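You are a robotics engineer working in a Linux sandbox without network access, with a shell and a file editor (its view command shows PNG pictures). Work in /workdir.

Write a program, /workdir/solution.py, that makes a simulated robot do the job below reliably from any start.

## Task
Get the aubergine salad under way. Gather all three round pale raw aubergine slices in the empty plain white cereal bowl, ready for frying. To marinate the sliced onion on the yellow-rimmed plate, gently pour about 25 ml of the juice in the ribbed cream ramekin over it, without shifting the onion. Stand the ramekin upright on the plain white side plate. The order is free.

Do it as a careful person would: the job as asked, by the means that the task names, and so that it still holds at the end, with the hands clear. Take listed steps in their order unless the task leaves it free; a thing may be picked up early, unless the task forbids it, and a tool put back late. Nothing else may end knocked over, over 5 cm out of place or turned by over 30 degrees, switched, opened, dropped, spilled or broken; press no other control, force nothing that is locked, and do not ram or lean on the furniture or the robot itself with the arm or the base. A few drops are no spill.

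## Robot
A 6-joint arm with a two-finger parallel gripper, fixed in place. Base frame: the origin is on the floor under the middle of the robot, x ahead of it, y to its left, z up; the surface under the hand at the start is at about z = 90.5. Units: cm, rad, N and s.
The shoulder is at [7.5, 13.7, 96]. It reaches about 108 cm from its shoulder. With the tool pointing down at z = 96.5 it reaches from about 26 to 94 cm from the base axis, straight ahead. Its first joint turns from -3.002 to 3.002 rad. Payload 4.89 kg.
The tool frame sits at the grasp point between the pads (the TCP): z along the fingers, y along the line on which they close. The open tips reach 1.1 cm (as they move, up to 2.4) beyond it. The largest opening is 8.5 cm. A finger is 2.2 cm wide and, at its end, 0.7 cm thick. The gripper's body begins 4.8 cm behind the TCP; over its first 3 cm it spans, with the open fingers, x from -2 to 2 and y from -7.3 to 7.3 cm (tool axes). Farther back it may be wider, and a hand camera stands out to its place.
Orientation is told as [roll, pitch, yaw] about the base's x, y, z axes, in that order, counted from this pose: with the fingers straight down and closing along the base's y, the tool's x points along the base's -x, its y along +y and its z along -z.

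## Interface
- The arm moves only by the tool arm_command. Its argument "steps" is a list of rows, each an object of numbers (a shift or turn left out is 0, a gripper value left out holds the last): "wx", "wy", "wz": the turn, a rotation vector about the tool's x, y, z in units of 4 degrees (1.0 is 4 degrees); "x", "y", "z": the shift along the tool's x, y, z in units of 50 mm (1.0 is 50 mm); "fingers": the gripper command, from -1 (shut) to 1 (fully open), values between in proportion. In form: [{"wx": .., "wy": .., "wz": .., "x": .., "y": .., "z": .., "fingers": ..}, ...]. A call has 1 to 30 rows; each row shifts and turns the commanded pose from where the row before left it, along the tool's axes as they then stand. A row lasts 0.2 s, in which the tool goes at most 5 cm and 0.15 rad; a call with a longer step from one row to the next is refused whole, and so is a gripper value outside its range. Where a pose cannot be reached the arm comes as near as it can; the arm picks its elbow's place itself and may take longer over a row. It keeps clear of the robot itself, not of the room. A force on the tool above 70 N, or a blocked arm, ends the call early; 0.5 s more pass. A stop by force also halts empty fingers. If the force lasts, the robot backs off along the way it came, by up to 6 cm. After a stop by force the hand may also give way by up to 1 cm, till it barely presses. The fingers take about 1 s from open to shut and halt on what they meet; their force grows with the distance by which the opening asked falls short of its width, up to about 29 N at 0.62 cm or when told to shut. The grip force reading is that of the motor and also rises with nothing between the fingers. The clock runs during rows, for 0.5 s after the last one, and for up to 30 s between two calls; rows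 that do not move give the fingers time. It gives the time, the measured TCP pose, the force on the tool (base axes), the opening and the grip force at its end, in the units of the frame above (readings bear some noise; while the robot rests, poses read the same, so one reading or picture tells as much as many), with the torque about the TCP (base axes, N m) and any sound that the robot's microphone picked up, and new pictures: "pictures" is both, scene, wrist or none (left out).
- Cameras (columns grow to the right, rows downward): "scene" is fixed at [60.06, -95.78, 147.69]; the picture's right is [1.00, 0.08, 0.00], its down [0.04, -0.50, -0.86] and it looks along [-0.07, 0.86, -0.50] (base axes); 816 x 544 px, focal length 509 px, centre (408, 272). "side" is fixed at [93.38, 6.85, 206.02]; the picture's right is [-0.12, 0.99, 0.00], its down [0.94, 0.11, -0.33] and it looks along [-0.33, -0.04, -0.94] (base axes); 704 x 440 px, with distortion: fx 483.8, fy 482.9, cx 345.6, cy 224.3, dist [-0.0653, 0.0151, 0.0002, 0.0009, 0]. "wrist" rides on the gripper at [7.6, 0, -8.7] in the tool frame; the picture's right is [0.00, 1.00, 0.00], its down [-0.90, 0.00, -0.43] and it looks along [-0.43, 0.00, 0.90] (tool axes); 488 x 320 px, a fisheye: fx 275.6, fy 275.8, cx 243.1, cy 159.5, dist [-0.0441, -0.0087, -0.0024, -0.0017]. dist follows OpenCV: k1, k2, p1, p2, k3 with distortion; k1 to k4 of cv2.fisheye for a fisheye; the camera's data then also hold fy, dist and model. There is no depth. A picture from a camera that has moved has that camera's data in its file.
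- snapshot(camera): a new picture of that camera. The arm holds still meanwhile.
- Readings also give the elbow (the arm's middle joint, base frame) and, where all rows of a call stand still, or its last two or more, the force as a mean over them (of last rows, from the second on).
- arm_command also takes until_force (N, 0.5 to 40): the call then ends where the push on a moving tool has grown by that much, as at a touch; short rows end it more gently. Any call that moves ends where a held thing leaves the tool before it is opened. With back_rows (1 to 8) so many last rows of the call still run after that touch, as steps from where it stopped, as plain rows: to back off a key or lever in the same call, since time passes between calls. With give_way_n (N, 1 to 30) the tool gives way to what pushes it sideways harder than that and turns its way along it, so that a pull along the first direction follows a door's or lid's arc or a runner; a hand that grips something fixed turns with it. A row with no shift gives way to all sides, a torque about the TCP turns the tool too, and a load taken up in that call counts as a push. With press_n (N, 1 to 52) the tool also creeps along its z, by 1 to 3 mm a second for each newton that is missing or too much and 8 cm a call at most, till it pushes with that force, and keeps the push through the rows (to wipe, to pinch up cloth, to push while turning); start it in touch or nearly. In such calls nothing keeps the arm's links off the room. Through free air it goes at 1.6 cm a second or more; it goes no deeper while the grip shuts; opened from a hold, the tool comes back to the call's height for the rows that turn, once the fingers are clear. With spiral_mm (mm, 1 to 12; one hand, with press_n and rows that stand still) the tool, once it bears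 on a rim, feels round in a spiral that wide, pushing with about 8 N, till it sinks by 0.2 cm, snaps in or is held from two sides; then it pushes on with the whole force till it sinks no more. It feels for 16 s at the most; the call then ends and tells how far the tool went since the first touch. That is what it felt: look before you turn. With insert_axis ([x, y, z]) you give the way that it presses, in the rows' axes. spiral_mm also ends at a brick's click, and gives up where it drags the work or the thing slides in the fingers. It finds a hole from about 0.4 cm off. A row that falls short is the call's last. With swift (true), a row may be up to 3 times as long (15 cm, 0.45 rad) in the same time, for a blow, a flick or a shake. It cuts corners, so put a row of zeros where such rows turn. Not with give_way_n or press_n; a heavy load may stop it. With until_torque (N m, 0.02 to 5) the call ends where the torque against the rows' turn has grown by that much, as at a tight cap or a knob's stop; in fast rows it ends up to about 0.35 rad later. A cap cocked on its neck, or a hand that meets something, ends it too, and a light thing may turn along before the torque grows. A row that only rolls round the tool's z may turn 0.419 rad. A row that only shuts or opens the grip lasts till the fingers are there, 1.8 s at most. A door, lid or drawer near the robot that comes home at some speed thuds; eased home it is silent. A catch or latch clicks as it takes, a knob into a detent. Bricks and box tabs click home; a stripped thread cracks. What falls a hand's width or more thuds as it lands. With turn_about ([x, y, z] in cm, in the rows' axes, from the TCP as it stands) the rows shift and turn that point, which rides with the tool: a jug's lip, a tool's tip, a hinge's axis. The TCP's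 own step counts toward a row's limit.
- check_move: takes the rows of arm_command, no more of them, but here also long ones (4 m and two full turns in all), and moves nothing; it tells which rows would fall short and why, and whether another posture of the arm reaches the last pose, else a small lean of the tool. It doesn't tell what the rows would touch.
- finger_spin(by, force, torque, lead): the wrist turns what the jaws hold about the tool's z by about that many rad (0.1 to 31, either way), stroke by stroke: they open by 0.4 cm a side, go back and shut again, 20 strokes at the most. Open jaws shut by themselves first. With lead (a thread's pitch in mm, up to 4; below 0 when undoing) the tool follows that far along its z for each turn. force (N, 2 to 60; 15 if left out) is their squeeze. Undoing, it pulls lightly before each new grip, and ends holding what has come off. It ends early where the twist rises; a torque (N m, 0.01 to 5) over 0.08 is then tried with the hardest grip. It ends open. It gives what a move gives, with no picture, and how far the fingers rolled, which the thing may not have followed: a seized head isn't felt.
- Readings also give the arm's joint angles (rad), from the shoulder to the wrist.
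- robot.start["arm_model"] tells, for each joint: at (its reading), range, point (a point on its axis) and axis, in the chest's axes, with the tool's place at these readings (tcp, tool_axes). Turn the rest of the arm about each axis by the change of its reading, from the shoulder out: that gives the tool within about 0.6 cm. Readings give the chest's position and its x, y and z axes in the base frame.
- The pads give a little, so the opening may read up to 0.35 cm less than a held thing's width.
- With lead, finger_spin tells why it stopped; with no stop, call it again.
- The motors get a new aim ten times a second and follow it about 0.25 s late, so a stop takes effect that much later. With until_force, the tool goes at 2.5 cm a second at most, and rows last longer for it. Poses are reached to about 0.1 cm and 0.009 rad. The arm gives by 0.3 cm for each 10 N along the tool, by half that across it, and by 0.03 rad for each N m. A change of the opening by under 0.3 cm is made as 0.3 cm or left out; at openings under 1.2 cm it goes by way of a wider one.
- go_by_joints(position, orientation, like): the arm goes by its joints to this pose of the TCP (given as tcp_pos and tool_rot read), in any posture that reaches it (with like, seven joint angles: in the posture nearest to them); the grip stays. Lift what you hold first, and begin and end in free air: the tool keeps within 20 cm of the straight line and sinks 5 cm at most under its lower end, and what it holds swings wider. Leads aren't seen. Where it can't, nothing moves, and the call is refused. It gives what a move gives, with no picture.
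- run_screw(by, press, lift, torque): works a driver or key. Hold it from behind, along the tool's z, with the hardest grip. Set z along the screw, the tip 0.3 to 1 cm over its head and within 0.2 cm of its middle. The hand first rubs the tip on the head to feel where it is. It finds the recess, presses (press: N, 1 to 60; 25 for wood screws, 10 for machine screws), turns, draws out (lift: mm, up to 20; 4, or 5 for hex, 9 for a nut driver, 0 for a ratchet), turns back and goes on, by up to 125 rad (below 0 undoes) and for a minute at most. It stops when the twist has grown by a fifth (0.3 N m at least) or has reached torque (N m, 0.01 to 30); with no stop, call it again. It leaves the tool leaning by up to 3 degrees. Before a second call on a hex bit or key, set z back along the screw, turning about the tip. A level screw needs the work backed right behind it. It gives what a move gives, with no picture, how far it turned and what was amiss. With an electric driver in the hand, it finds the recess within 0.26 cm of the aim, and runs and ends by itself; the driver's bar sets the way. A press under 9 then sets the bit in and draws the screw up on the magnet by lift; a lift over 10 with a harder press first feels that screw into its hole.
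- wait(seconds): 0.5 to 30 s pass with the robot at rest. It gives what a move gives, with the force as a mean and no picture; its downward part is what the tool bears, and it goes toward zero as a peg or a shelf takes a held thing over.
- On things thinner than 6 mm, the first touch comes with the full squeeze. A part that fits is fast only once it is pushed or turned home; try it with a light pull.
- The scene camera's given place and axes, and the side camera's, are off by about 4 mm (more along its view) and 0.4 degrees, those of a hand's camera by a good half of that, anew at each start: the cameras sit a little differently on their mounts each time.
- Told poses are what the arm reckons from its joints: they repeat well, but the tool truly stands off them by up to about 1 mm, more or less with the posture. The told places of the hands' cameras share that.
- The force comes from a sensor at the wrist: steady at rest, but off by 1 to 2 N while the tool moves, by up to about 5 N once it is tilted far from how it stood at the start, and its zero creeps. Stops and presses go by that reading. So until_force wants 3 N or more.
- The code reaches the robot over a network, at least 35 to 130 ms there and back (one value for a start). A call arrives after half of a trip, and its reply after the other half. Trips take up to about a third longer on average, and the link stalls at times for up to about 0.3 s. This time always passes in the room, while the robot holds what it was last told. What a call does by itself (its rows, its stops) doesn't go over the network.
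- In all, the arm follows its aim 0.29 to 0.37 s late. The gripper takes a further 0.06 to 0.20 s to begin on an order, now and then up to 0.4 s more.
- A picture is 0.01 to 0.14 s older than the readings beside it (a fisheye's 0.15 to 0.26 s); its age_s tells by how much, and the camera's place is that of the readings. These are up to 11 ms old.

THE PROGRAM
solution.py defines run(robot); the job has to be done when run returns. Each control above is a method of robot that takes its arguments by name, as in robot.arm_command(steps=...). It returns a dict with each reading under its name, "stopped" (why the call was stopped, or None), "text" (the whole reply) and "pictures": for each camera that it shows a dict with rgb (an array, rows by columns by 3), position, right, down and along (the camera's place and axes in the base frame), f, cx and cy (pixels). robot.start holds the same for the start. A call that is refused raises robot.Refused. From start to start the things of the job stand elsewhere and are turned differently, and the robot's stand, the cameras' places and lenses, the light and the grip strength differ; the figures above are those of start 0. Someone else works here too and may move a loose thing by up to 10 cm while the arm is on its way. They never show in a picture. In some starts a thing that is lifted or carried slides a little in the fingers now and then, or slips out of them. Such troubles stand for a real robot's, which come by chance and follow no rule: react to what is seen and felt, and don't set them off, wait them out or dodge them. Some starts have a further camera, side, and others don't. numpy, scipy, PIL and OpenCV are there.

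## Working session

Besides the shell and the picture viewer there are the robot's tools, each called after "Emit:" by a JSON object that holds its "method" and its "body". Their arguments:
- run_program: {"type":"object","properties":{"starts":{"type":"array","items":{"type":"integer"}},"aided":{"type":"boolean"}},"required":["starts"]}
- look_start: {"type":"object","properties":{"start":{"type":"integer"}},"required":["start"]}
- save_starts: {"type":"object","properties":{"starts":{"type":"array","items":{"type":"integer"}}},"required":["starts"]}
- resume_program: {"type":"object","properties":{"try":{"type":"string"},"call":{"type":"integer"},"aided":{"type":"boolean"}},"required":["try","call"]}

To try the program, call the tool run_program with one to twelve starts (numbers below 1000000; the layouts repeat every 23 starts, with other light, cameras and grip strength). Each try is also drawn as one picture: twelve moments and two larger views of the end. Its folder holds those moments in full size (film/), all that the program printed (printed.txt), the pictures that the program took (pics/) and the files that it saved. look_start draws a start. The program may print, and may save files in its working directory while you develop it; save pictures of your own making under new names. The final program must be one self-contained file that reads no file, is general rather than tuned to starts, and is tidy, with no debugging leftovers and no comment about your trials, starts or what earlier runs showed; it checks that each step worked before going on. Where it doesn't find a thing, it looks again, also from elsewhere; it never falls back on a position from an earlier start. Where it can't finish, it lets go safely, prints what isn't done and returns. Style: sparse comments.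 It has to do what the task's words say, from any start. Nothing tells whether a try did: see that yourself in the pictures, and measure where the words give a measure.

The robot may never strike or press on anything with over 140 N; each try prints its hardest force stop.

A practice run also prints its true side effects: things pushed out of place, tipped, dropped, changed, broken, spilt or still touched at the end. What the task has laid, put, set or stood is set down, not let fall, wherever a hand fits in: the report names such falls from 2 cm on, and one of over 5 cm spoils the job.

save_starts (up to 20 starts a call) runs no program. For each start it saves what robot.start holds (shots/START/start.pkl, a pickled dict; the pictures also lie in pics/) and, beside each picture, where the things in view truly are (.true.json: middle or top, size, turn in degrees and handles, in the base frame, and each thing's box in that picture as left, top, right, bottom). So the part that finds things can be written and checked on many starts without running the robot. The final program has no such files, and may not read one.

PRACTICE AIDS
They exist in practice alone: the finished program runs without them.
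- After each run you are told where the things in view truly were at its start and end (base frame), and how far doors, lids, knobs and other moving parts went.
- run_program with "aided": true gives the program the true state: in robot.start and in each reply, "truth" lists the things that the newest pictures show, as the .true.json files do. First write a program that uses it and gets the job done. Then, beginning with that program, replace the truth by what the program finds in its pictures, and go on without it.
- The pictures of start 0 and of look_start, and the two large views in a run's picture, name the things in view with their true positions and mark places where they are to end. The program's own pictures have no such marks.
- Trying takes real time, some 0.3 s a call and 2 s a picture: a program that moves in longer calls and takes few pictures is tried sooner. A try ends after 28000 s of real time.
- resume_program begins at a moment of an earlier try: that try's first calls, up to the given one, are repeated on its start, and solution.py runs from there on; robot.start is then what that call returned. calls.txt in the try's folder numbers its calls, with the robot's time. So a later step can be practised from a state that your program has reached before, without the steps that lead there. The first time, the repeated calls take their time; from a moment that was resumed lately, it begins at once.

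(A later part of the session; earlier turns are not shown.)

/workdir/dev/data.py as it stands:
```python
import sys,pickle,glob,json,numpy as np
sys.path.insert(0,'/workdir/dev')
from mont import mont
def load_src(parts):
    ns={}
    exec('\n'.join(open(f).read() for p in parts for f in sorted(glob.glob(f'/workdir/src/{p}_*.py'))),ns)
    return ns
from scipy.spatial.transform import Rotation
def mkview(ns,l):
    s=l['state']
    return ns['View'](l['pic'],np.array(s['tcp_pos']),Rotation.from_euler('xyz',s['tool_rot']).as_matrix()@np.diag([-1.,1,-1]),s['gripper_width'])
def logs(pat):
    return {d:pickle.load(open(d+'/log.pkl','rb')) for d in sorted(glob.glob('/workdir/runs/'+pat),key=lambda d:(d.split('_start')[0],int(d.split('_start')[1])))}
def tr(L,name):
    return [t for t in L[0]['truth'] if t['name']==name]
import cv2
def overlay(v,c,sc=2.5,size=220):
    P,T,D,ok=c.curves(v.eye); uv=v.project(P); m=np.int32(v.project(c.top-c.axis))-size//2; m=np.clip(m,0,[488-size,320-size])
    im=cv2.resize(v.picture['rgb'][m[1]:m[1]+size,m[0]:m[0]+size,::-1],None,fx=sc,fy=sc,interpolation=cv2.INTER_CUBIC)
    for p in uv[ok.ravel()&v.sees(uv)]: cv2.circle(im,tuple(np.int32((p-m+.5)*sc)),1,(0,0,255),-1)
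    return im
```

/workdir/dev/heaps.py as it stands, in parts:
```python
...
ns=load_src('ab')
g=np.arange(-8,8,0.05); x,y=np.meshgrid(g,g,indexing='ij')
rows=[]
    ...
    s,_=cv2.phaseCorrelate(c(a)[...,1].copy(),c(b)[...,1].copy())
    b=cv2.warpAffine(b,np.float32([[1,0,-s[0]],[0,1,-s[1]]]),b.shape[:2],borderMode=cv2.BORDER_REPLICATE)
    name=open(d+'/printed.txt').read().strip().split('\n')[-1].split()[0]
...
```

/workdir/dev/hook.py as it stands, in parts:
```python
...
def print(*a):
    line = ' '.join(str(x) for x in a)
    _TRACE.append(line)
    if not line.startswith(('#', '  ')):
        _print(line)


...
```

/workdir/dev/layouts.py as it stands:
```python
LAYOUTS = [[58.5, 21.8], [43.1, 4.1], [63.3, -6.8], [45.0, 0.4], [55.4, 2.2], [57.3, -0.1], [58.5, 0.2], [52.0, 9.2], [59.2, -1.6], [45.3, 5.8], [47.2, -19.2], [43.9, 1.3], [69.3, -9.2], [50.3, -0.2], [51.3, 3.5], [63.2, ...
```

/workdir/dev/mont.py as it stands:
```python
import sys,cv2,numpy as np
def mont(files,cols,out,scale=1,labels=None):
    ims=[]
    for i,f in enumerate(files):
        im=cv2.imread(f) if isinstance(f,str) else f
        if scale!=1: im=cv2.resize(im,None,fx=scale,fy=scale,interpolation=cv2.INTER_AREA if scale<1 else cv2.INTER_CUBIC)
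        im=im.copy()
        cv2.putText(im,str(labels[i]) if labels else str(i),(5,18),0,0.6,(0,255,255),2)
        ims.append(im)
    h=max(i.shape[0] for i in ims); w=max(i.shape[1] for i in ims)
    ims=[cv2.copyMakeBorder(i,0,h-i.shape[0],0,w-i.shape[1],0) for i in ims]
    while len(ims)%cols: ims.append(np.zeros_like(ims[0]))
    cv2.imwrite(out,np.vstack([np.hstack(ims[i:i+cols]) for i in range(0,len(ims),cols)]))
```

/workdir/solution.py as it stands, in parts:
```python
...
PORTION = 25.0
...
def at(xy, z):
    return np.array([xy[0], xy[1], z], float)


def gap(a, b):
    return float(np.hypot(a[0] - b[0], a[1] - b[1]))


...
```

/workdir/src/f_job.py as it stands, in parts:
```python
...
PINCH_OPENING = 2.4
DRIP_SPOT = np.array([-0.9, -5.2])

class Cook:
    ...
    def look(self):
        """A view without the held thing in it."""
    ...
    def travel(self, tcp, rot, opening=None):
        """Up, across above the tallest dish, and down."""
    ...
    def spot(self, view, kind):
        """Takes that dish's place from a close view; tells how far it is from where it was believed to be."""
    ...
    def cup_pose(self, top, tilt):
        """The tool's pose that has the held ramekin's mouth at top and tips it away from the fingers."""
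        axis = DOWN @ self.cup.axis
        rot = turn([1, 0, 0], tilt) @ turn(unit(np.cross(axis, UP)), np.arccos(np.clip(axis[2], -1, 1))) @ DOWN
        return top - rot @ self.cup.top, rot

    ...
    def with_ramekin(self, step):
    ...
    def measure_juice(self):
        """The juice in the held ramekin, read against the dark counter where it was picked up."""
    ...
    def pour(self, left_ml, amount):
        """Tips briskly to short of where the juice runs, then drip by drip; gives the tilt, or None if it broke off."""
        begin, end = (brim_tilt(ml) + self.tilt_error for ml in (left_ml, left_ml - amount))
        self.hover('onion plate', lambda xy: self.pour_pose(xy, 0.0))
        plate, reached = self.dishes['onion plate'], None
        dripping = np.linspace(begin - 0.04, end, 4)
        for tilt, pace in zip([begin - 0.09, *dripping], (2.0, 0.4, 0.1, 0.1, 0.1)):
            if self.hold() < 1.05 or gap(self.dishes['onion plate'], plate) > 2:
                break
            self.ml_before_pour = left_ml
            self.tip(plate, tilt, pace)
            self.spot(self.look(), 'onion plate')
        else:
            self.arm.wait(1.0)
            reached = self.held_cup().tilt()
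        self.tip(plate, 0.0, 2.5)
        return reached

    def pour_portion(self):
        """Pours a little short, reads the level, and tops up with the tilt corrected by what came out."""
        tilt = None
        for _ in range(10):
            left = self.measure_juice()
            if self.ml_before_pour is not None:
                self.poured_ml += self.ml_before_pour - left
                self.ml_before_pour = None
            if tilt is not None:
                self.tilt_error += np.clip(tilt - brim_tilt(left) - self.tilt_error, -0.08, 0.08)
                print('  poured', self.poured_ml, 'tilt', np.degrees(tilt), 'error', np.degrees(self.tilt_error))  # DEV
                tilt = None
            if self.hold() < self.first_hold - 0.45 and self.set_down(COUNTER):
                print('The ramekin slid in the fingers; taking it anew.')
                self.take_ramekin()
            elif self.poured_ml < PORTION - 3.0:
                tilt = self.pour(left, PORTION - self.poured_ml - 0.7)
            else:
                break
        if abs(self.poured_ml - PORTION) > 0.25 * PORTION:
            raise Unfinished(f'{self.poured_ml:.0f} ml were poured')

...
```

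Emit:
{"method": "run_program", "body": {"starts": [0,1,2,3,4,5,6,7,8,9,10,11], "aided": true}}

```text
start 0: the program ran to its end; ended at 92 s after 42 calls; force stops 0; side effects: ramekin is still touched; picture: runs/017_start0/film.png
truly, at the start (base frame, cm): raw aubergine slice middle [46.2, 21.0, 90.8], turned 56.0 degrees; cereal bowl middle [52.8, 42.7, 93.9], turned -66.0 degrees; raw aubergine slice middle [64.9, 11.7, 90.8], turned -143.0 degrees; raw aubergine slice middle [46.7, 6.7, 90.8], turned -112.0 degrees; ramekin middle [58.5, 21.8, 92.8], turned 179.0 degrees; yellow-rimmed plate middle [82.8, 2.8, 91.8], turned -90.0 degrees; side plate middle [54.1, -40.0, 91.5], turned 138.0 degrees
truly, at the end (base frame, cm): raw aubergine slice middle [46.2, 21.0, 90.8], turned 56.0 degrees; cereal bowl middle [52.8, 42.7, 93.9], turned -66.0 degrees; raw aubergine slice middle [64.9, 11.7, 90.8], turned -143.0 degrees; raw aubergine slice middle [46.7, 6.7, 90.8], turned -112.0 degrees; ramekin middle [58.5, 21.8, 94.5], turned 178.0 degrees; yellow-rimmed plate middle [82.8, 2.8, 91.8], turned -90.0 degrees; side plate middle [54.1, -40.0, 91.5], turned 138.0 degrees; fried aubergine strip middle [79.4, 24.8, 93.2], turned -106.0 degrees; fried aubergine slice middle [79.0, 21.6, 92.3], turned -44.0 degrees; fried aubergine slice middle [79.8, 26.5, 93.3], turned -52.0 degrees; fried aubergine slice middle [80.0, 23.7, 93.0], turned 167.0 degrees; fried aubergine strip middle [80.4, 25.4, 93.3], turned -119.0 degrees; fried aubergine slice middle [80.1, 18.9, 92.5], turned -46.0 degrees; fried aubergine slice middle [81.2, 20.5, 93.6], turned 171.0 degrees; fried aubergine slice middle [81.6, 26.7, 92.1], turned -68.0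 degrees; fried aubergine slice middle [81.9, 24.2, 93.6], turned -13.0 degrees
-4.8,-3.6/0.1/3.3 plate [82.82  2.75] had 69.3 poured 24.6

start 1: the program ran to its end; ended at 89 s after 42 calls; force stops 0; side effects: ramekin is still touched; picture: runs/017_start1/film.png
truly, at the start (base frame, cm): raw aubergine slice middle [54.2, 20.2, 90.8], turned -61.0 degrees; cereal bowl middle [62.0, 41.8, 93.9], turned -75.0 degrees; raw aubergine slice middle [43.9, 29.5, 90.8], turned 87.0 degrees; raw aubergine slice middle [39.6, 15.6, 90.8], turned 34.0 degrees; ramekin middle [43.1, 4.1, 92.8], turned 27.0 degrees; yellow-rimmed plate middle [77.8, 2.8, 91.8], turned -90.0 degrees; side plate middle [49.7, -24.1, 91.5], turned 100.0 degrees; onion sliver middle [72.0, 3.0, 91.7], turned 69.0 degrees; inner onion layer middle [72.5, 0.1, 92.0], turned -48.0 degrees; middle onion layer middle [72.7, 0.1, 91.9], turned -48.0 degrees; outer onion layer middle [72.0, 1.7, 91.5], turned -35.0 degrees; outer onion layer middle [73.1, 3.9, 92.0], turned 100.0 degrees; outer onion layer middle [73.0, 0.2, 91.9], turned -48.0 degrees; outer onion layer middle [73.6, -2.0, 91.5], turned 126.0 degrees; red onion piece middle [74.3, 5.5, 92.1], turned -123.0 degrees; onion heart middle [75.9, 2.5, 92.8], turned -64.0 degrees
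truly, at the end (base frame, cm): raw aubergine slice middle [54.2, 20.2, 90.8], turned -61.0 degrees; cereal bowl middle [62.0, 41.8, 93.9], turned -75.0 degrees; raw aubergine slice middle [43.9, 29.5, 90.8], turned 87.0 degrees; raw aubergine slice middle [39.6, 15.6, 90.8], turned 34.0 degrees; ramekin middle [43.1, 4.1, 94.0], turned 25.0 degrees; yellow-rimmed plate middle [77.8, 2.8, 91.8], turned -90.0 degrees; side plate middle [49.7, -24.1, 91.5], turned 100.0 degrees; onion sliver middle [72.0, 3.0, 91.8], turned 66.0 degrees; outer onion layer middle [72.0, 1.7, 91.6], turned -36.0 degrees; outer onion layer middle [73.2, 4.0, 92.0], turned 100.0 degrees; inner onion layer middle [72.5, 0.2, 92.0], turned -48.0 degrees; middle onion layer middle [72.7, 0.2, 91.9], turned -48.0 degrees; outer onion layer middle [73.0, 0.2, 91.9], turned -48.0 degrees; red onion piece middle [74.3, 5.5, 91.9], turned -124.0 degrees; onion heart middle [74.6, 6.7, 92.0], turned -48.0 degrees; inner onion layer middle [74.8, 6.8, 92.0], turned -48.0 degrees
-3.7,-3.6/0.1/3.3 plate [77.65  2.82] had 72.4 poured 27.5

start 2: the program ran to its end; ended at 84 s after 42 calls; force stops 0; side effects: ramekin is still touched; picture: runs/017_start2/film.png
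truly, at the start (base frame, cm): raw aubergine slice middle [47.7, 7.6, 90.8], turned 119.0 degrees; cereal bowl middle [48.1, 57.0, 93.9], turned 175.0 degrees; raw aubergine slice middle [55.8, 11.5, 90.8], turned -129.0 degrees; raw aubergine slice middle [44.9, 32.0, 90.8], turned -30.0 degrees; ramekin middle [63.3, -6.8, 92.8], turned -105.0 degrees; yellow-rimmed plate middle [82.8, 2.8, 91.8], turned -90.0 degrees; side plate middle [53.8, -28.6, 91.5], turned 113.0 degrees; inner onion layer middle [77.5, 0.1, 92.0], turned -48.0 degrees; outer onion layer middle [78.1, 3.9, 92.0], turned 100.0 degrees; outer onion layer middle [77.0, 1.7, 91.5], turned -35.0 degrees; middle onion layer middle [77.7, 0.1, 91.9], turned -48.0 degrees; outer onion layer middle [78.0, 0.2, 91.9], turned -48.0 degrees; outer onion layer middle [78.6, -2.0, 91.5], turned 126.0 degrees; red onion piece middle [79.3, 5.5, 92.1], turned -123.0 degrees; inner onion layer middle [79.9, 6.8, 92.1], turned -47.0 degrees; outer onion layer middle [80.4, -0.7, 92.1], turned 41.0 degrees
truly, at the end (base frame, cm): raw aubergine slice middle [47.7, 7.6, 90.8], turned 119.0 degrees; cereal bowl middle [48.1, 57.0, 93.9], turned 175.0 degrees; raw aubergine slice middle [55.8, 11.5, 90.8], turned -129.0 degrees; raw aubergine slice middle [44.9, 32.0, 90.8], turned -30.0 degrees; ramekin middle [63.3, -6.8, 94.6], turned -104.0 degrees; yellow-rimmed plate middle [82.8, 2.8, 91.8], turned -90.0 degrees; side plate middle [53.8, -28.6, 91.5], turned 113.0 degrees; inner onion layer middle [77.5, 0.1, 92.0], turned -49.0 degrees; outer onion layer middle [77.0, 1.7, 91.6], turned -36.0 degrees; middle onion layer middle [77.7, 0.2, 91.9], turned -49.0 degrees; outer onion layer middle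 [78.4, -2.2, 91.5], turned 125.0 degrees; outer onion layer middle [77.9, 0.2, 91.8], turned -49.0 degrees; outer onion layer middle [78.2, 3.9, 92.0], turned 100.0 degrees; outer onion layer middle [80.4, -0.6, 92.0], turned 41.0 degrees; inner onion layer middle [80.5, -1.3, 91.8], turned 45.0 degrees; middle onion layer middle [80.4, -1.0, 91.8], turned 45.0 degrees
-2.5,-3.6/0.1/3.3 plate [83.11  2.68] had 67.5 poured 20.7

start 3: the program ran to its end; ended at 88 s after 42 calls; force stops 0; side effects: onion layer tipped; onion layer tipped; onion heart tipped; onion layer tipped; onion layer tipped; onion layer tipped; picture: runs/017_start3/film.png
truly, at the start (base frame, cm): raw aubergine slice middle [39.6, 28.0, 90.8], turned 49.0 degrees; cereal bowl middle [57.9, 41.4, 93.9], turned -72.0 degrees; raw aubergine slice middle [58.1, 4.4, 90.8], turned 160.0 degrees; raw aubergine slice middle [42.8, 16.9, 90.8], turned 163.0 degrees; ramekin middle [45.0, 0.4, 92.8], turned 151.0 degrees; yellow-rimmed plate middle [77.8, 2.8, 91.8], turned -90.0 degrees; side plate middle [49.2, -35.6, 91.5], turned 8.0 degrees
truly, at the end (base frame, cm): raw aubergine slice middle [39.6, 28.0, 90.8], turned 49.0 degrees; cereal bowl middle [57.9, 41.4, 93.9], turned -72.0 degrees; raw aubergine slice middle [58.1, 4.4, 90.8], turned 160.0 degrees; raw aubergine slice middle [42.8, 16.9, 90.8], turned 163.0 degrees; ramekin middle [45.0, 0.5, 94.3], turned 155.0 degrees; yellow-rimmed plate middle [77.8, 2.8, 91.8], turned -90.0 degrees; side plate middle [49.2, -35.6, 91.5], turned 8.0 degrees; outer onion layer middle [70.3, -4.7, 93.1], turned 55.0 degrees; outer onion layer middle [72.3, 2.1, 92.3], turned -165.0 degrees; middle onion layer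 middle [72.5, 1.9, 92.2], turned -165.0 degrees; inner onion layer middle [72.7, 1.7, 92.2], turned -165.0 degrees; outer onion layer middle [73.2, 4.0, 92.0], turned 101.0 degrees; red onion piece middle [74.2, 5.4, 91.8], turned -124.0 degrees; inner onion layer middle [74.9, 6.8, 92.0], turned -50.0 degrees; middle onion layer middle [75.1, 6.9, 91.9], turned -50.0 degrees; outer onion layer middle [75.3, 6.9, 91.9], turned -50.0 degrees
-1.3,-3.6/0.1/3.3 plate [78.05  2.7 ] had 74.5 poured 29.7

start 4: the program ran to its end; ended at 89 s after 42 calls; force stops 0; side effects: ramekin is still touched; picture: runs/017_start4/film.png
truly, at the start (base frame, cm): raw aubergine slice middle [60.6, 12.9, 90.8], turned -79.0 degrees; cereal bowl middle [58.7, 35.8, 93.9], turned 4.0 degrees; raw aubergine slice middle [44.4, 6.0, 90.8], turned 2.0 degrees; raw aubergine slice middle [62.5, 21.8, 90.8], turned 124.0 degrees; ramekin middle [55.4, 2.2, 92.8], turned -38.0 degrees; yellow-rimmed plate middle [82.8, 2.8, 91.8], turned -90.0 degrees; side plate middle [49.8, -33.0, 91.5], turned -94.0 degrees; teaspoon middle [80.0, -26.5, 91.2], turned 3.0 degrees; tongs middle [83.7, -32.6, 92.0], turned -2.0 degrees
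truly, at the end (base frame, cm): raw aubergine slice middle [60.6, 12.9, 90.8], turned -79.0 degrees; cereal bowl middle [58.7, 35.8, 93.9], turned 4.0 degrees; raw aubergine slice middle [44.4, 6.0, 90.8], turned 2.0 degrees; raw aubergine slice middle [62.5, 21.8, 90.8], turned 124.0 degrees; ramekin middle [55.4, 2.1, 94.4], turned -32.0 degrees; yellow-rimmed plate middle [82.8, 2.8, 91.8], turned -90.0 degrees; side plate middle [49.8, -33.0, 91.5], turned -94.0 degrees; onion sliver middle [77.0, 3.1, 91.8], turned 68.0 degrees; middle onion layer middle [76.8, 1.6, 91.6], turned -36.0 degrees; outer onion layer middle [77.0, 1.7, 91.6], turned -36.0 degrees; outer onion layer middle [78.2, 4.0, 92.0], turned 99.0 degrees; middle onion layer middle [78.3, 3.9, 92.0], turned 99.0 degrees; inner onion layer middle [77.5, 0.2, 92.0], turned -49.0 degrees; middle onion layer middle [77.7, 0.2, 91.9], turned -49.0 degrees; outer onion layer middle [77.9, 0.2, 91.9], turned -49.0 degrees; red onion piece middle [79.2, 5.5, 91.9], turned -124.0 degrees
-0.1,-3.6/0.1/3.3 plate [83.05  2.61] had 75.3 poured 30.4

start 5: the program crashed; ended at 228 s after 108 calls; force stops 0; side effects: ramekin is still touched; picture: runs/017_start5/film.png
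truly, at the start (base frame, cm): raw aubergine slice middle [62.9, 24.1, 90.8], turned -105.0 degrees; cereal bowl middle [55.7, 46.8, 93.9], turned -86.0 degrees; raw aubergine slice middle [51.5, 28.6, 90.8], turned 65.0 degrees; raw aubergine slice middle [51.3, 13.1, 90.8], turned -41.0 degrees; ramekin middle [57.3, -0.1, 92.8], turned 116.0 degrees; yellow-rimmed plate middle [82.8, 2.8, 91.8], turned -90.0 degrees; side plate middle [52.8, -36.8, 91.5], turned -74.0 degrees
truly, at the end (base frame, cm): raw aubergine slice middle [62.9, 24.1, 90.8], turned -105.0 degrees; cereal bowl middle [55.7, 46.8, 93.9], turned -86.0 degrees; raw aubergine slice middle [51.5, 28.6, 90.8], turned 65.0 degrees; raw aubergine slice middle [51.3, 13.1, 90.8], turned -41.0 degrees; ramekin middle [78.0, 4.1, 97.6], turned 113.0 degrees; yellow-rimmed plate middle [82.8, 2.8, 91.8], turned -90.0 degrees; side plate middle [52.8, -36.8, 91.5], turned -74.0 degrees; outer onion layer middle [80.2, 6.9, 92.2], turned -47.0 degrees; middle onion layer middle [80.0, 6.8, 92.1], turned -47.0 degrees; inner onion layer middle [79.9, 6.7, 92.1], turned -48.0 degrees; red onion piece middle [79.3, 5.5, 92.1], turned -123.0 degrees; outer onion layer middle [80.9, 8.4, 91.5], turned 95.0 degrees; middle onion layer middle [81.1, 8.3, 91.5], turned 95.0 degrees; outer onion layer middle [78.1, 3.9, 92.0], turned 100.0 degrees; outer onion layer middle [83.3, 4.9, 92.7], turned 19.0 degrees; middle onion layer middle [83.2, 4.6, 92.7], turned 19.0 degrees
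Traceback (most recent call last):
  File "solution.py", line 1001, in run
    _run(_Spy(robot))
    ~~~~^^^^^^^^^^^^^
  File "solution.py", line 1042, in _run
    cook.with_ramekin(job)
    ~~~~~~~~~~~~~~~~~^^^^^
  File "solution.py", line 822, in with_ramekin
    return step()
  File "solution.py", line 1030, in job
    cook.hover('onion plate', lambda xy: cook.pour_pose(xy, 0.0))
    ~~~~~~~~~~^^^^^^^^^^^^^^^^^^^^^^^^^^^^^^^^^^^^^^^^^^^^^^^^^^^
  File "solution.py", line 601, in hover
    raise Unfinished(f'the {kind} cannot be made out from close by')
<run_path>.Unfinished: the onion plate cannot be made out from close by

start 6: the program ran to its end; ended at 86 s after 42 calls; force stops 0; side effects: ramekin is still touched; picture: runs/017_start6/film.png
truly, at the start (base frame, cm): raw aubergine slice middle [60.1, 22.4, 90.8], turned 72.0 degrees; cereal bowl middle [52.6, 43.8, 93.9], turned 160.0 degrees; raw aubergine slice middle [67.4, 23.3, 90.8], turned -2.0 degrees; raw aubergine slice middle [45.5, 23.0, 90.8], turned -70.0 degrees; ramekin middle [58.5, 0.2, 92.8], turned 2.0 degrees; yellow-rimmed plate middle [82.8, -2.2, 91.8], turned -90.0 degrees; side plate middle [55.7, -20.6, 91.5], turned -88.0 degrees; outer onion layer middle [78.1, -1.1, 92.0], turned 100.0 degrees; outer onion layer middle [77.0, -3.3, 91.5], turned -35.0 degrees; middle onion layer middle [77.7, -4.9, 91.9], turned -48.0 degrees; outer onion layer middle [78.0, -4.8, 91.9], turned -48.0 degrees; red onion piece middle [79.3, 0.5, 92.1], turned -123.0 degrees; inner onion layer middle [79.9, 1.7, 92.1], turned -48.0 degrees; middle onion layer middle [80.0, 1.8, 92.1], turned -47.0 degrees; outer onion layer middle [80.2, 1.9, 92.2], turned -47.0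 degrees; inner onion layer middle [81.2, -2.5, 92.8], turned -64.0 degrees
truly, at the end (base frame, cm): raw aubergine slice middle [60.1, 22.4, 90.8], turned 72.0 degrees; cereal bowl middle [52.6, 43.8, 93.9], turned 160.0 degrees; raw aubergine slice middle [67.4, 23.3, 90.8], turned -2.0 degrees; raw aubergine slice middle [45.5, 23.0, 90.8], turned -70.0 degrees; ramekin middle [58.4, 0.1, 94.4], turned 0.0 degrees; yellow-rimmed plate middle [82.8, -2.2, 91.8], turned -90.0 degrees; side plate middle [55.7, -20.6, 91.5], turned -88.0 degrees; outer onion layer middle [78.1, -1.1, 92.0], turned 100.0 degrees; red onion piece middle [79.2, 0.5, 92.0], turned -124.0 degrees; middle onion layer middle [77.7, -4.9, 91.9], turned -48.0 degrees; inner onion layer middle [79.8, 1.8, 92.1], turned -48.0 degrees; outer onion layer middle [78.0, -4.8, 91.9], turned -48.0 degrees; middle onion layer middle [80.0, 1.8, 92.1], turned -48.0 degrees; outer onion layer middle [80.2, 1.9, 92.1], turned -48.0 degrees; fried aubergine slice middle [80.1, 13.9, 92.5], turned -46.0 degrees; fried aubergine slice middle [79.7, 15.5, 93.4], turned -90.0 degrees
-3.7,-2.7/0.1/3.3 plate [82.89 -2.59] had 76.3 poured 24.5

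start 7: the program ran to its end; ended at 88 s after 42 calls; force stops 0; side effects: onion heart tipped; onion layer tipped; onion layer tipped; ramekin is still touched; picture: runs/017_start7/film.png
truly, at the start (base frame, cm): raw aubergine slice middle [60.6, 24.3, 90.8], turned -64.0 degrees; cereal bowl middle [58.3, 46.6, 93.9], turned 172.0 degrees; raw aubergine slice middle [45.0, 25.1, 90.8], turned -100.0 degrees; raw aubergine slice middle [48.3, 33.5, 90.8], turned -95.0 degrees; ramekin middle [52.0, 9.2, 92.8], turned -151.0 degrees; yellow-rimmed plate middle [77.8, 7.8, 91.8], turned -90.0 degrees; side plate middle [51.5, -35.3, 91.5], turned 165.0 degrees
truly, at the end (base frame, cm): raw aubergine slice middle [60.6, 24.3, 90.8], turned -64.0 degrees; cereal bowl middle [58.3, 46.6, 93.9], turned 172.0 degrees; raw aubergine slice middle [45.0, 25.1, 90.8], turned -100.0 degrees; raw aubergine slice middle [48.3, 33.5, 90.8], turned -95.0 degrees; ramekin middle [52.0, 9.3, 94.2], turned -155.0 degrees; yellow-rimmed plate middle [77.8, 7.8, 91.8], turned -90.0 degrees; side plate middle [51.5, -35.3, 91.5], turned 165.0 degrees; onion sliver middle [72.1, 8.1, 91.8], turned 67.0 degrees; outer onion layer middle [73.2, 9.0, 92.0], turned 101.0 degrees; outer onion layer middle [72.1, 6.8, 91.5], turned -36.0 degrees; red onion piece middle [74.2, 10.5, 92.0], turned -124.0 degrees; middle onion layer middle [72.7, 5.2, 91.9], turned -48.0 degrees; onion heart middle [74.6, 11.7, 92.0], turned -48.0 degrees; outer onion layer middle [73.0, 5.3, 91.9], turned -48.0 degrees; inner onion layer middle [74.8, 11.8, 92.1], turned -48.0 degrees; middle onion layer middle [75.0, 11.9, 92.1], turned -48.0 degrees
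-2.5,-2.7/0.1/3.3 plate [77.59  7.67] had 69.5 poured 24.6

start 8: the program ran to its end; ended at 86 s after 42 calls; force stops 0; side effects: ramekin is still touched; picture: runs/017_start8/film.png
truly, at the start (base frame, cm): raw aubergine slice middle [49.2, 35.3, 90.8], turned 42.0 degrees; cereal bowl middle [65.9, 43.9, 93.9], turned 47.0 degrees; raw aubergine slice middle [46.1, 0.0, 90.8], turned 142.0 degrees; raw aubergine slice middle [48.3, 11.2, 90.8], turned 17.0 degrees; ramekin middle [59.2, -1.6, 92.8], turned -122.0 degrees; yellow-rimmed plate middle [82.8, 2.8, 91.8], turned -90.0 degrees; side plate middle [56.9, -38.0, 91.5], turned 167.0 degrees
truly, at the end (base frame, cm): raw aubergine slice middle [49.2, 35.3, 90.8], turned 42.0 degrees; cereal bowl middle [65.9, 43.9, 93.9], turned 47.0 degrees; raw aubergine slice middle [46.1, 0.0, 90.8], turned 142.0 degrees; raw aubergine slice middle [48.3, 11.2, 90.8], turned 17.0 degrees; ramekin middle [59.2, -1.7, 94.6], turned -121.0 degrees; yellow-rimmed plate middle [82.8, 2.8, 91.8], turned -90.0 degrees; side plate middle [56.9, -38.0, 91.5], turned 167.0 degrees; onion heart middle [76.4, 1.4, 91.7], turned -36.0 degrees; inner onion layer middle [76.6, 1.5, 91.6], turned -36.0 degrees; onion sliver middle [77.1, 3.0, 91.8], turned 68.0 degrees; outer onion layer middle [77.0, 1.7, 91.6], turned -36.0 degrees; outer onion layer middle [78.2, 3.9, 92.0], turned 100.0 degrees; outer onion layer middle [78.0, 0.2, 91.9], turned -48.0 degrees; outer onion layer middle [78.6, -2.1, 91.5], turned 126.0 degrees; red onion piece middle [79.2, 5.5, 92.0], turned -124.0 degrees; outer onion layer middle [79.7, 3.2, 91.5], turned 15.0 degrees
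-1.3,-2.7/0.1/3.3 plate [82.76  2.78] had 73.8 poured 22.2

start 9: the program ran to its end; ended at 89 s after 42 calls; force stops 0; side effects: ramekin is still touched; picture: runs/017_start9/film.png
truly, at the start (base frame, cm): raw aubergine slice middle [40.9, 29.3, 90.8], turned 76.0 degrees; cereal bowl middle [45.2, 45.4, 93.9], turned -8.0 degrees; raw aubergine slice middle [57.3, 18.7, 90.8], turned 101.0 degrees; raw aubergine slice middle [59.7, 39.8, 90.8], turned -63.0 degrees; ramekin middle [45.3, 5.8, 92.8], turned 48.0 degrees; yellow-rimmed plate middle [77.8, 7.8, 91.8], turned -90.0 degrees; side plate middle [50.5, -27.4, 91.5], turned 84.0 degrees
truly, at the end (base frame, cm): raw aubergine slice middle [40.9, 29.3, 90.8], turned 76.0 degrees; cereal bowl middle [45.2, 45.4, 93.9], turned -8.0 degrees; raw aubergine slice middle [57.3, 18.7, 90.8], turned 101.0 degrees; raw aubergine slice middle [59.7, 39.8, 90.8], turned -63.0 degrees; ramekin middle [45.3, 5.7, 94.5], turned 52.0 degrees; yellow-rimmed plate middle [77.8, 7.8, 91.8], turned -90.0 degrees; side plate middle [50.5, -27.4, 91.5], turned 84.0 degrees; onion heart middle [72.2, 5.1, 92.0], turned -49.0 degrees; outer onion layer middle [73.2, 9.0, 92.0], turned 99.0 degrees; inner onion layer middle [72.5, 5.2, 92.0], turned -49.0 degrees; middle onion layer middle [72.7, 5.2, 91.9], turned -49.0 degrees; outer onion layer middle [72.9, 5.2, 91.9], turned -49.0 degrees; red onion piece middle [74.2, 10.5, 91.9], turned -124.0 degrees; outer onion layer middle [73.6, 2.9, 91.5], turned 126.0 degrees; outer onion layer middle [74.8, 6.4, 91.8], turned -164.0 degrees; outer onion layer middle [75.2, 11.9, 92.1], turned -48.0 degrees
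-0.1,-2.7/0.1/3.3 plate [77.89  7.5 ] had 76.8 poured 24.7

start 10: the program ran to its end; ended at 91 s after 43 calls; force stops 0; side effects: ramekin is still touched; picture: runs/017_start10/film.png
truly, at the start (base frame, cm): raw aubergine slice middle [54.6, 16.8, 90.8], turned 175.0 degrees; cereal bowl middle [47.1, 44.0, 93.9], turned 132.0 degrees; raw aubergine slice middle [50.2, 8.8, 90.8], turned -133.0 degrees; raw aubergine slice middle [43.8, 18.1, 90.8], turned 121.0 degrees; ramekin middle [47.2, -19.2, 92.8], turned -80.0 degrees; yellow-rimmed plate middle [77.8, -2.2, 91.8], turned -90.0 degrees; side plate middle [50.2, -38.4, 91.5], turned 167.0 degrees; outer onion layer middle [73.1, -1.1, 92.0], turned 100.0 degrees; outer onion layer middle [72.0, -3.3, 91.5], turned -35.0 degrees; outer onion layer middle [73.0, -4.8, 91.9], turned -48.0 degrees; red onion piece middle [74.3, 0.5, 92.1], turned -123.0 degrees; onion heart middle [74.6, 1.7, 92.0], turned -48.0 degrees; inner onion layer middle [74.9, 1.8, 92.1], turned -47.0 degrees; middle onion layer middle [75.0, 1.8, 92.1], turned -47.0 degrees; outer onion layer middle [75.2, 1.9, 92.2], turned -47.0 degrees; inner onion layer middle [76.2, -2.5, 92.8], turned -64.0 degrees
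truly, at the end (base frame, cm): raw aubergine slice middle [54.6, 16.8, 90.8], turned 175.0 degrees; cereal bowl middle [47.1, 44.0, 93.9], turned 132.0 degrees; raw aubergine slice middle [50.2, 8.8, 90.8], turned -133.0 degrees; raw aubergine slice middle [43.8, 18.1, 90.8], turned 121.0 degrees; ramekin middle [47.2, -19.1, 94.6], turned -77.0 degrees; yellow-rimmed plate middle [77.8, -2.2, 91.8], turned -90.0 degrees; side plate middle [50.2, -38.4, 91.5], turned 167.0 degrees; outer onion layer middle [72.0, -3.3, 91.6], turned -36.0 degrees; outer onion layer middle [72.9, -4.7, 91.9], turned -52.0 degrees; onion sliver middle [72.1, -2.0, 91.8], turned 63.0 degrees; outer onion layer middle [73.3, -0.9, 92.0], turned 104.0 degrees; middle onion layer middle [75.4, -6.0, 91.8], turned 48.0 degrees; outer onion layer middle [75.3, -5.6, 91.9], turned 45.0 degrees; red onion piece middle [74.2, 0.5, 91.8], turned -124.0 degrees; onion heart middle [74.6, 1.7, 92.0], turned -48.0 degrees; inner onion layer middle [74.8, 1.8, 92.1], turned -48.0 degrees
-3.1,-3.2/0.1/3.3 plate [77.76 -2.38] had 61.3 poured 22.4

start 11: the program ran to its end; ended at 92 s after 43 calls; force stops 0; side effects: ramekin is still touched; picture: runs/017_start11/film.png
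truly, at the start (base frame, cm): raw aubergine slice middle [60.6, 9.7, 90.8], turned -133.0 degrees; cereal bowl middle [56.4, 40.2, 93.9], turned -92.0 degrees; raw aubergine slice middle [61.4, 22.6, 90.8], turned 11.0 degrees; raw aubergine slice middle [46.3, 25.0, 90.8], turned -85.0 degrees; ramekin middle [43.9, 1.3, 92.8], turned 64.0 degrees; yellow-rimmed plate middle [77.8, 2.8, 91.8], turned -90.0 degrees; side plate middle [46.9, -24.2, 91.5], turned 129.0 degrees
truly, at the end (base frame, cm): raw aubergine slice middle [60.6, 9.7, 90.8], turned -133.0 degrees; cereal bowl middle [56.4, 40.2, 93.9], turned -92.0 degrees; raw aubergine slice middle [61.4, 22.6, 90.8], turned 11.0 degrees; raw aubergine slice middle [46.3, 25.0, 90.8], turned -85.0 degrees; ramekin middle [43.8, 1.3, 94.4], turned 73.0 degrees; yellow-rimmed plate middle [77.8, 2.8, 91.8], turned -90.0 degrees; side plate middle [46.9, -24.2, 91.5], turned 129.0 degrees; onion heart middle [72.2, 0.1, 92.0], turned -49.0 degrees; outer onion layer middle [73.2, 4.0, 92.0], turned 100.0 degrees; inner onion layer middle [72.5, 0.1, 92.0], turned -49.0 degrees; middle onion layer middle [72.7, 0.2, 91.9], turned -49.0 degrees; outer onion layer middle [72.9, 0.2, 91.9], turned -49.0 degrees; red onion piece middle [74.2, 5.5, 92.0], turned -124.0 degrees; outer onion layer middle [73.6, -2.1, 91.5], turned 126.0 degrees; inner onion layer middle [74.8, 6.8, 92.1], turned -48.0 degrees; outer onion layer middle [74.8, 1.4, 91.8], turned -164.0 degrees
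-0.7,-4.3/0.1/3.3 plate [78.1   2.96] had 61.1 poured 20.5
```

```bash
cd /workdir/dev; sed -i "s/g=np.arange(-8,8,0.05); x,y=np.meshgrid(g,g,indexing='ij')/x,y=np.meshgrid(np.arange(-8,8,0.055),np.arange(-10.5,7.5,0.055),indexing='ij')/; s/b.shape\[:2\],borderMode/b.shape[1::-1],borderMode/" heaps.py; python3 heaps.py 017; grep -n 'spot\|pic' ../runs/017_start5/trace.txt | head -20
```

```text
2:#3 pic 0 take_ramekin>hover>look>look
3:  spot ramekin [57.3 -0.1] [array([56.99, -0.04])]
6:#7 pic 1 take_ramekin>look>look
13:#15 pic 2 measure_juice>look
18:#19 pic 3 look>look
20:  spot onion plate [82.8  2.8] (array([82.52,  2.98]), np.float64(0.6303092848276666))
23:#23 pic 4 hover>look>look
25:  spot onion plate [82.52  2.98] None
28:#27 pic 5 hover>place_of>survey>look>look
32:#30 pic 6 hover>place_of>survey>look>look
36:#33 pic 7 hover>place_of>survey>look>look
40:#36 pic 8 hover>place_of>survey>look>look
45:#40 pic 9 hover>look>look
47:  spot onion plate [82.48  2.86] None
50:#44 pic 10 hover>place_of>survey>look>look
54:#47 pic 11 hover>place_of>survey>look>look
58:#50 pic 12 hover>place_of>survey>look>look
62:#53 pic 13 hover>place_of>survey>look>look
67:#57 pic 14 hover>look>look
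69:  spot onion plate [82.53  2.92] None
```

View /workdir/dev/a.png

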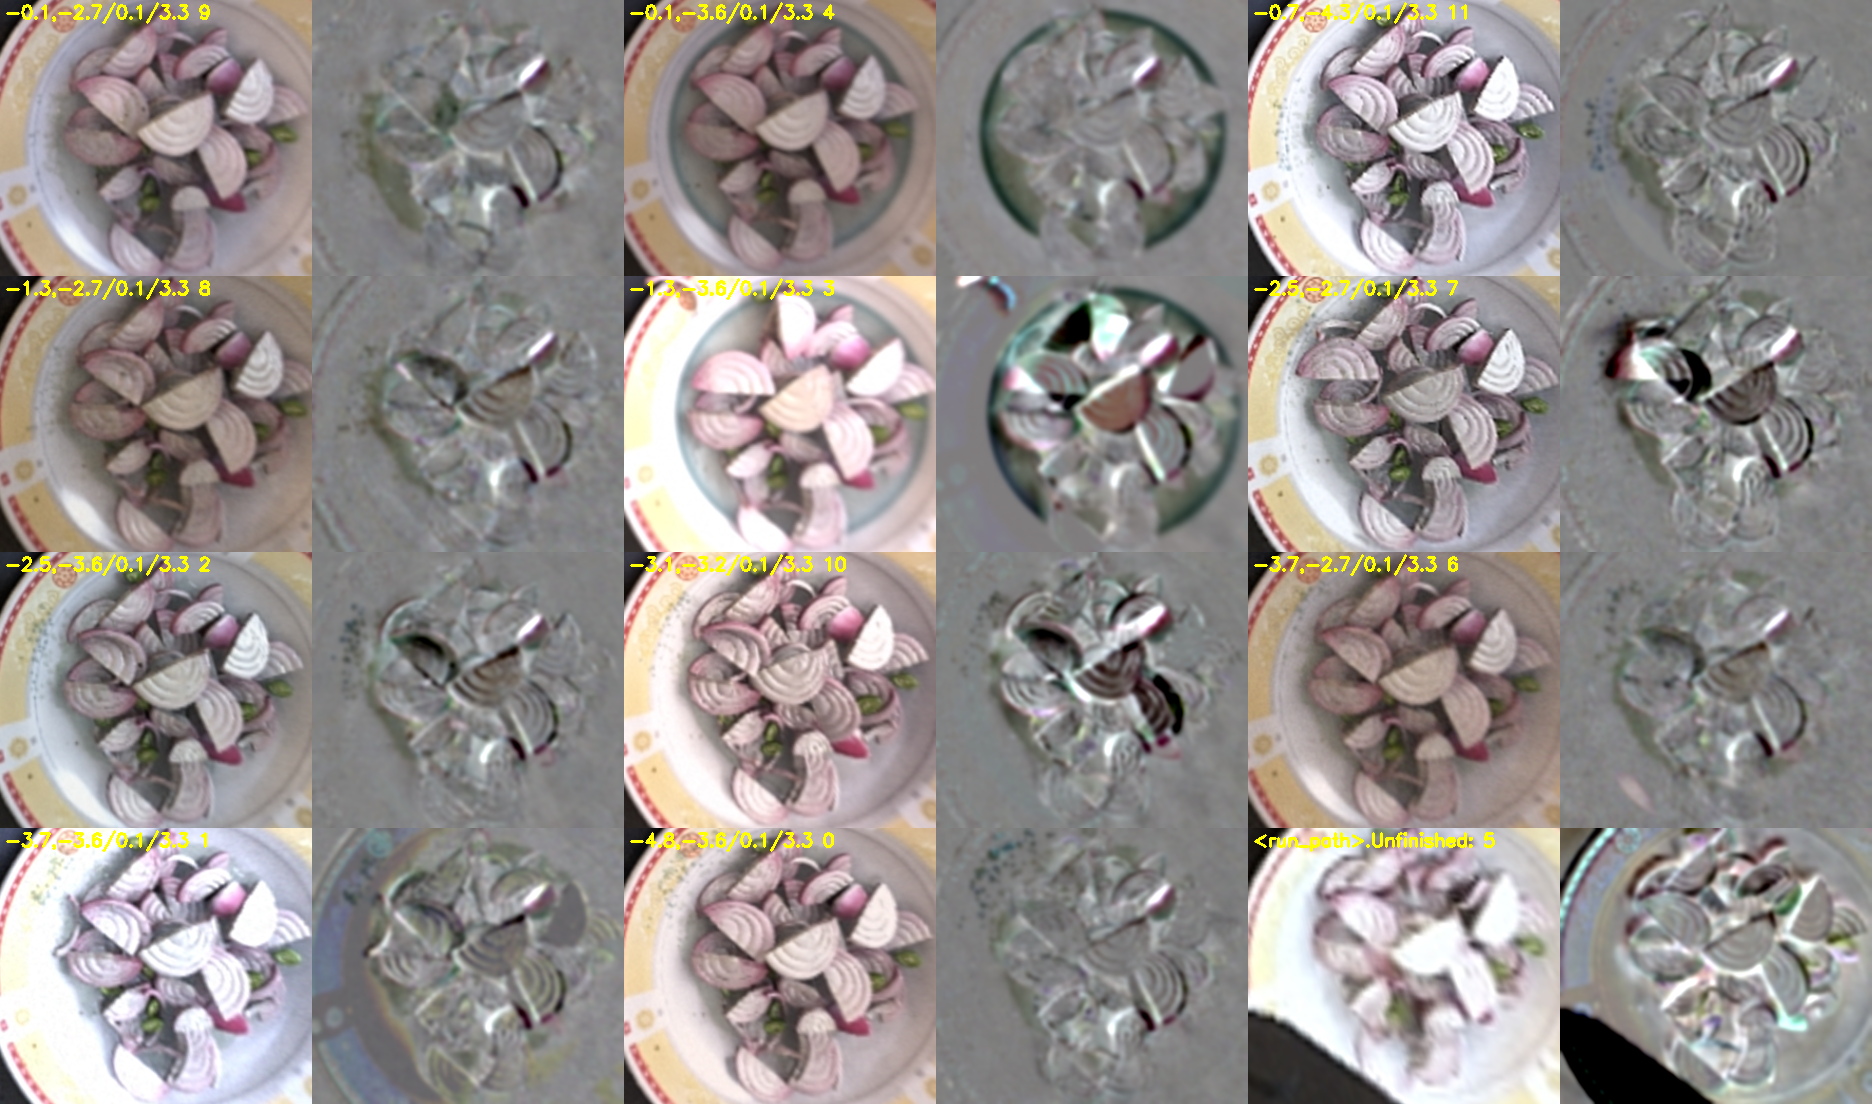

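```bash
cd /workdir/dev; cat data.py pick.py; python3 pick.py 3 1.25 017_5:3,4,9 017_4:4,5 017_9:4
```

```text
import sys,pickle,glob,json,numpy as np
sys.path.insert(0,'/workdir/dev')
from mont import mont
def load_src(parts):
    ns={}
    exec('\n'.join(open(f).read() for p in parts for f in sorted(glob.glob(f'/workdir/src/{p}_*.py'))),ns)
    return ns
from scipy.spatial.transform import Rotation
def mkview(ns,l):
    s=l['state']
    return ns['View'](l['pic'],np.array(s['tcp_pos']),Rotation.from_euler('xyz',s['tool_rot']).as_matrix()@np.diag([-1.,1,-1]),s['gripper_width'])
def logs(pat):
    return {d:pickle.load(open(d+'/log.pkl','rb')) for d in sorted(glob.glob('/workdir/runs/'+pat),key=lambda d:(d.split('_start')[0],int(d.split('_start')[1])))}
def tr(L,name):
    return [t for t in L[0]['truth'] if t['name']==name]
import cv2
def overlay(v,c,sc=2.5,size=220):
    P,T,D,ok=c.curves(v.eye); uv=v.project(P); m=np.int32(v.project(c.top-c.axis))-size//2; m=np.clip(m,0,[488-size,320-size])
    im=cv2.resize(v.picture['rgb'][m[1]:m[1]+size,m[0]:m[0]+size,::-1],None,fx=sc,fy=sc,interpolation=cv2.INTER_CUBIC)
    for p in uv[ok.ravel()&v.sees(uv)]: cv2.circle(im,tuple(np.int32((p-m+.5)*sc)),1,(0,0,255),-1)
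    return im
import sys,pickle; sys.path.insert(0,'/workdir/dev')
from mont import mont
ims=[];lab=[]
for a in sys.argv[3:]:
    d,idx=a.split(':'); L=pickle.load(open(f'/workdir/runs/{d.replace("_","_start")}/log.pkl','rb'))
    for i in idx.split(','):
        ims.append(L[int(i)]['pic']['rgb'][...,::-1]); lab.append(f'{d} {i} {L[int(i)]["tag"]}')
mont(ims,int(sys.argv[1]),'/workdir/dev/a.png',float(sys.argv[2]),lab)
```

View /workdir/dev/a.png

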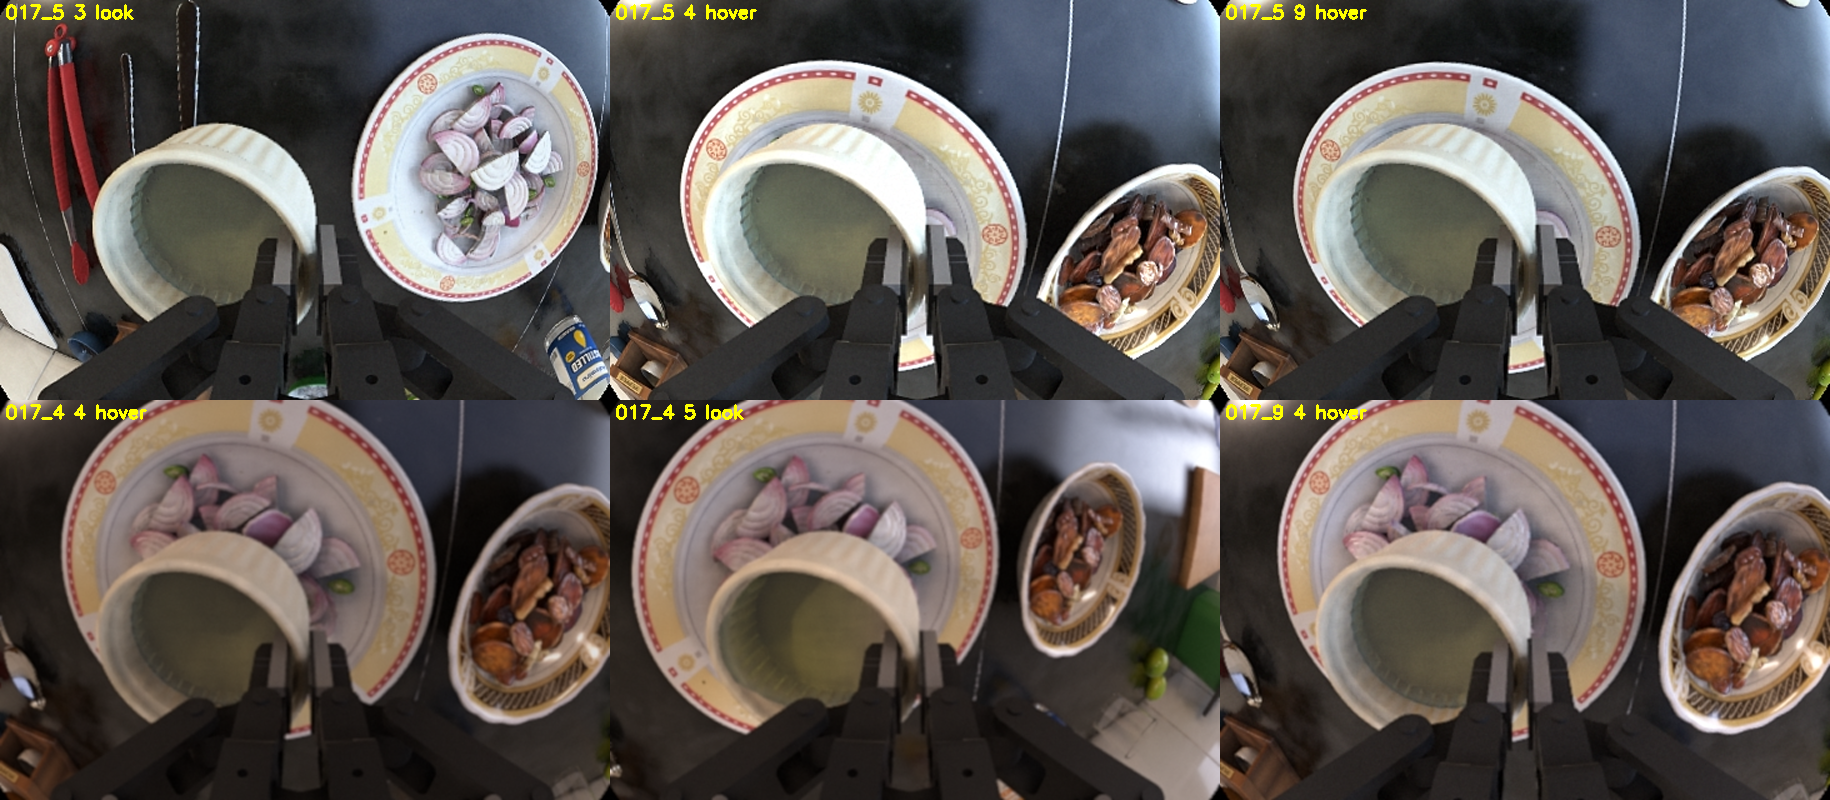

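```bash
cd /workdir; python3 - <<'E'
p='src/f_job.py'; s=open(p).read()
s=s.replace("DRIP_SPOT = np.array([-0.9, -5.2])","DRIP_SPOT = np.array([0.5, -3.4])")
s=s.replace("""        dripping = np.linspace(begin - 0.04, end, 4)
        for tilt, pace in zip([begin - 0.09, *dripping], (2.0, 0.4, 0.1, 0.1, 0.1)):""",
"""        dripping = np.linspace(begin - 0.06, end, 4)
        for tilt, pace in zip([begin - 0.11, *dripping], (2.0, 0.4, 0.1, 0.1, 0.1)):""")
s=s.replace("""            elif self.poured_ml < PORTION - 3.0:
                tilt = self.pour(left, PORTION - self.poured_ml - 0.7)""",
"""            elif self.poured_ml < PORTION - 2.0:
                tilt = self.pour(left, PORTION - self.poured_ml - (5.0 if self.poured_ml < 10 else 0.0))""")
open(p,'w').write(s)
E
cat > dev/x2.py <<'E'


def _run(robot):
    global DRIP_SPOT
    cook = Cook(robot)
    arm = cook.arm
    for t in robot.start['truth']:
        kind = {'ramekin': 'ramekin', 'yellow-rimmed plate': 'onion plate', 'cereal bowl': 'bowl', 'side plate': 'side plate'}.get(t['name'])
        if kind:
            cook.dishes[kind] = np.array(t['centre'][:2])
    layout = int(np.argmin([gap(cook.dishes['ramekin'], xy) for xy in LAYOUTS]))
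    DRIP_SPOT = np.array(VARIANTS[layout % len(VARIANTS)])
    name = f'{DRIP_SPOT[0]},{DRIP_SPOT[1]}'

    def job():
        cook.measure_juice()
        eye = cook.cup_pose(at(cook.dishes['onion plate'] + [-2, -18], 106), 0.0)
        cook.travel(*eye)
        cook.spot(cook.look(), 'onion plate')
        cook.pour_portion()
        cook.travel(*eye)
        cook.look()
        print(name, [l.split()[1][:4] + '/' + l.split()[5][:4] for l in _TRACE if l.startswith('  poured')])
    cook.with_ramekin(job)
E
cat > dev/v.py <<'E'
VARIANTS = [(x, y) for y in (-3.8, -3.0) for x in (0.0, 0.6, 1.2)]
E
cat src/*.py dev/hook.py dev/layouts.py dev/v.py dev/x2.py > solution.py; python3 -c "import ast;ast.parse(open('solution.py').read())"
```

```text
(no output)
```

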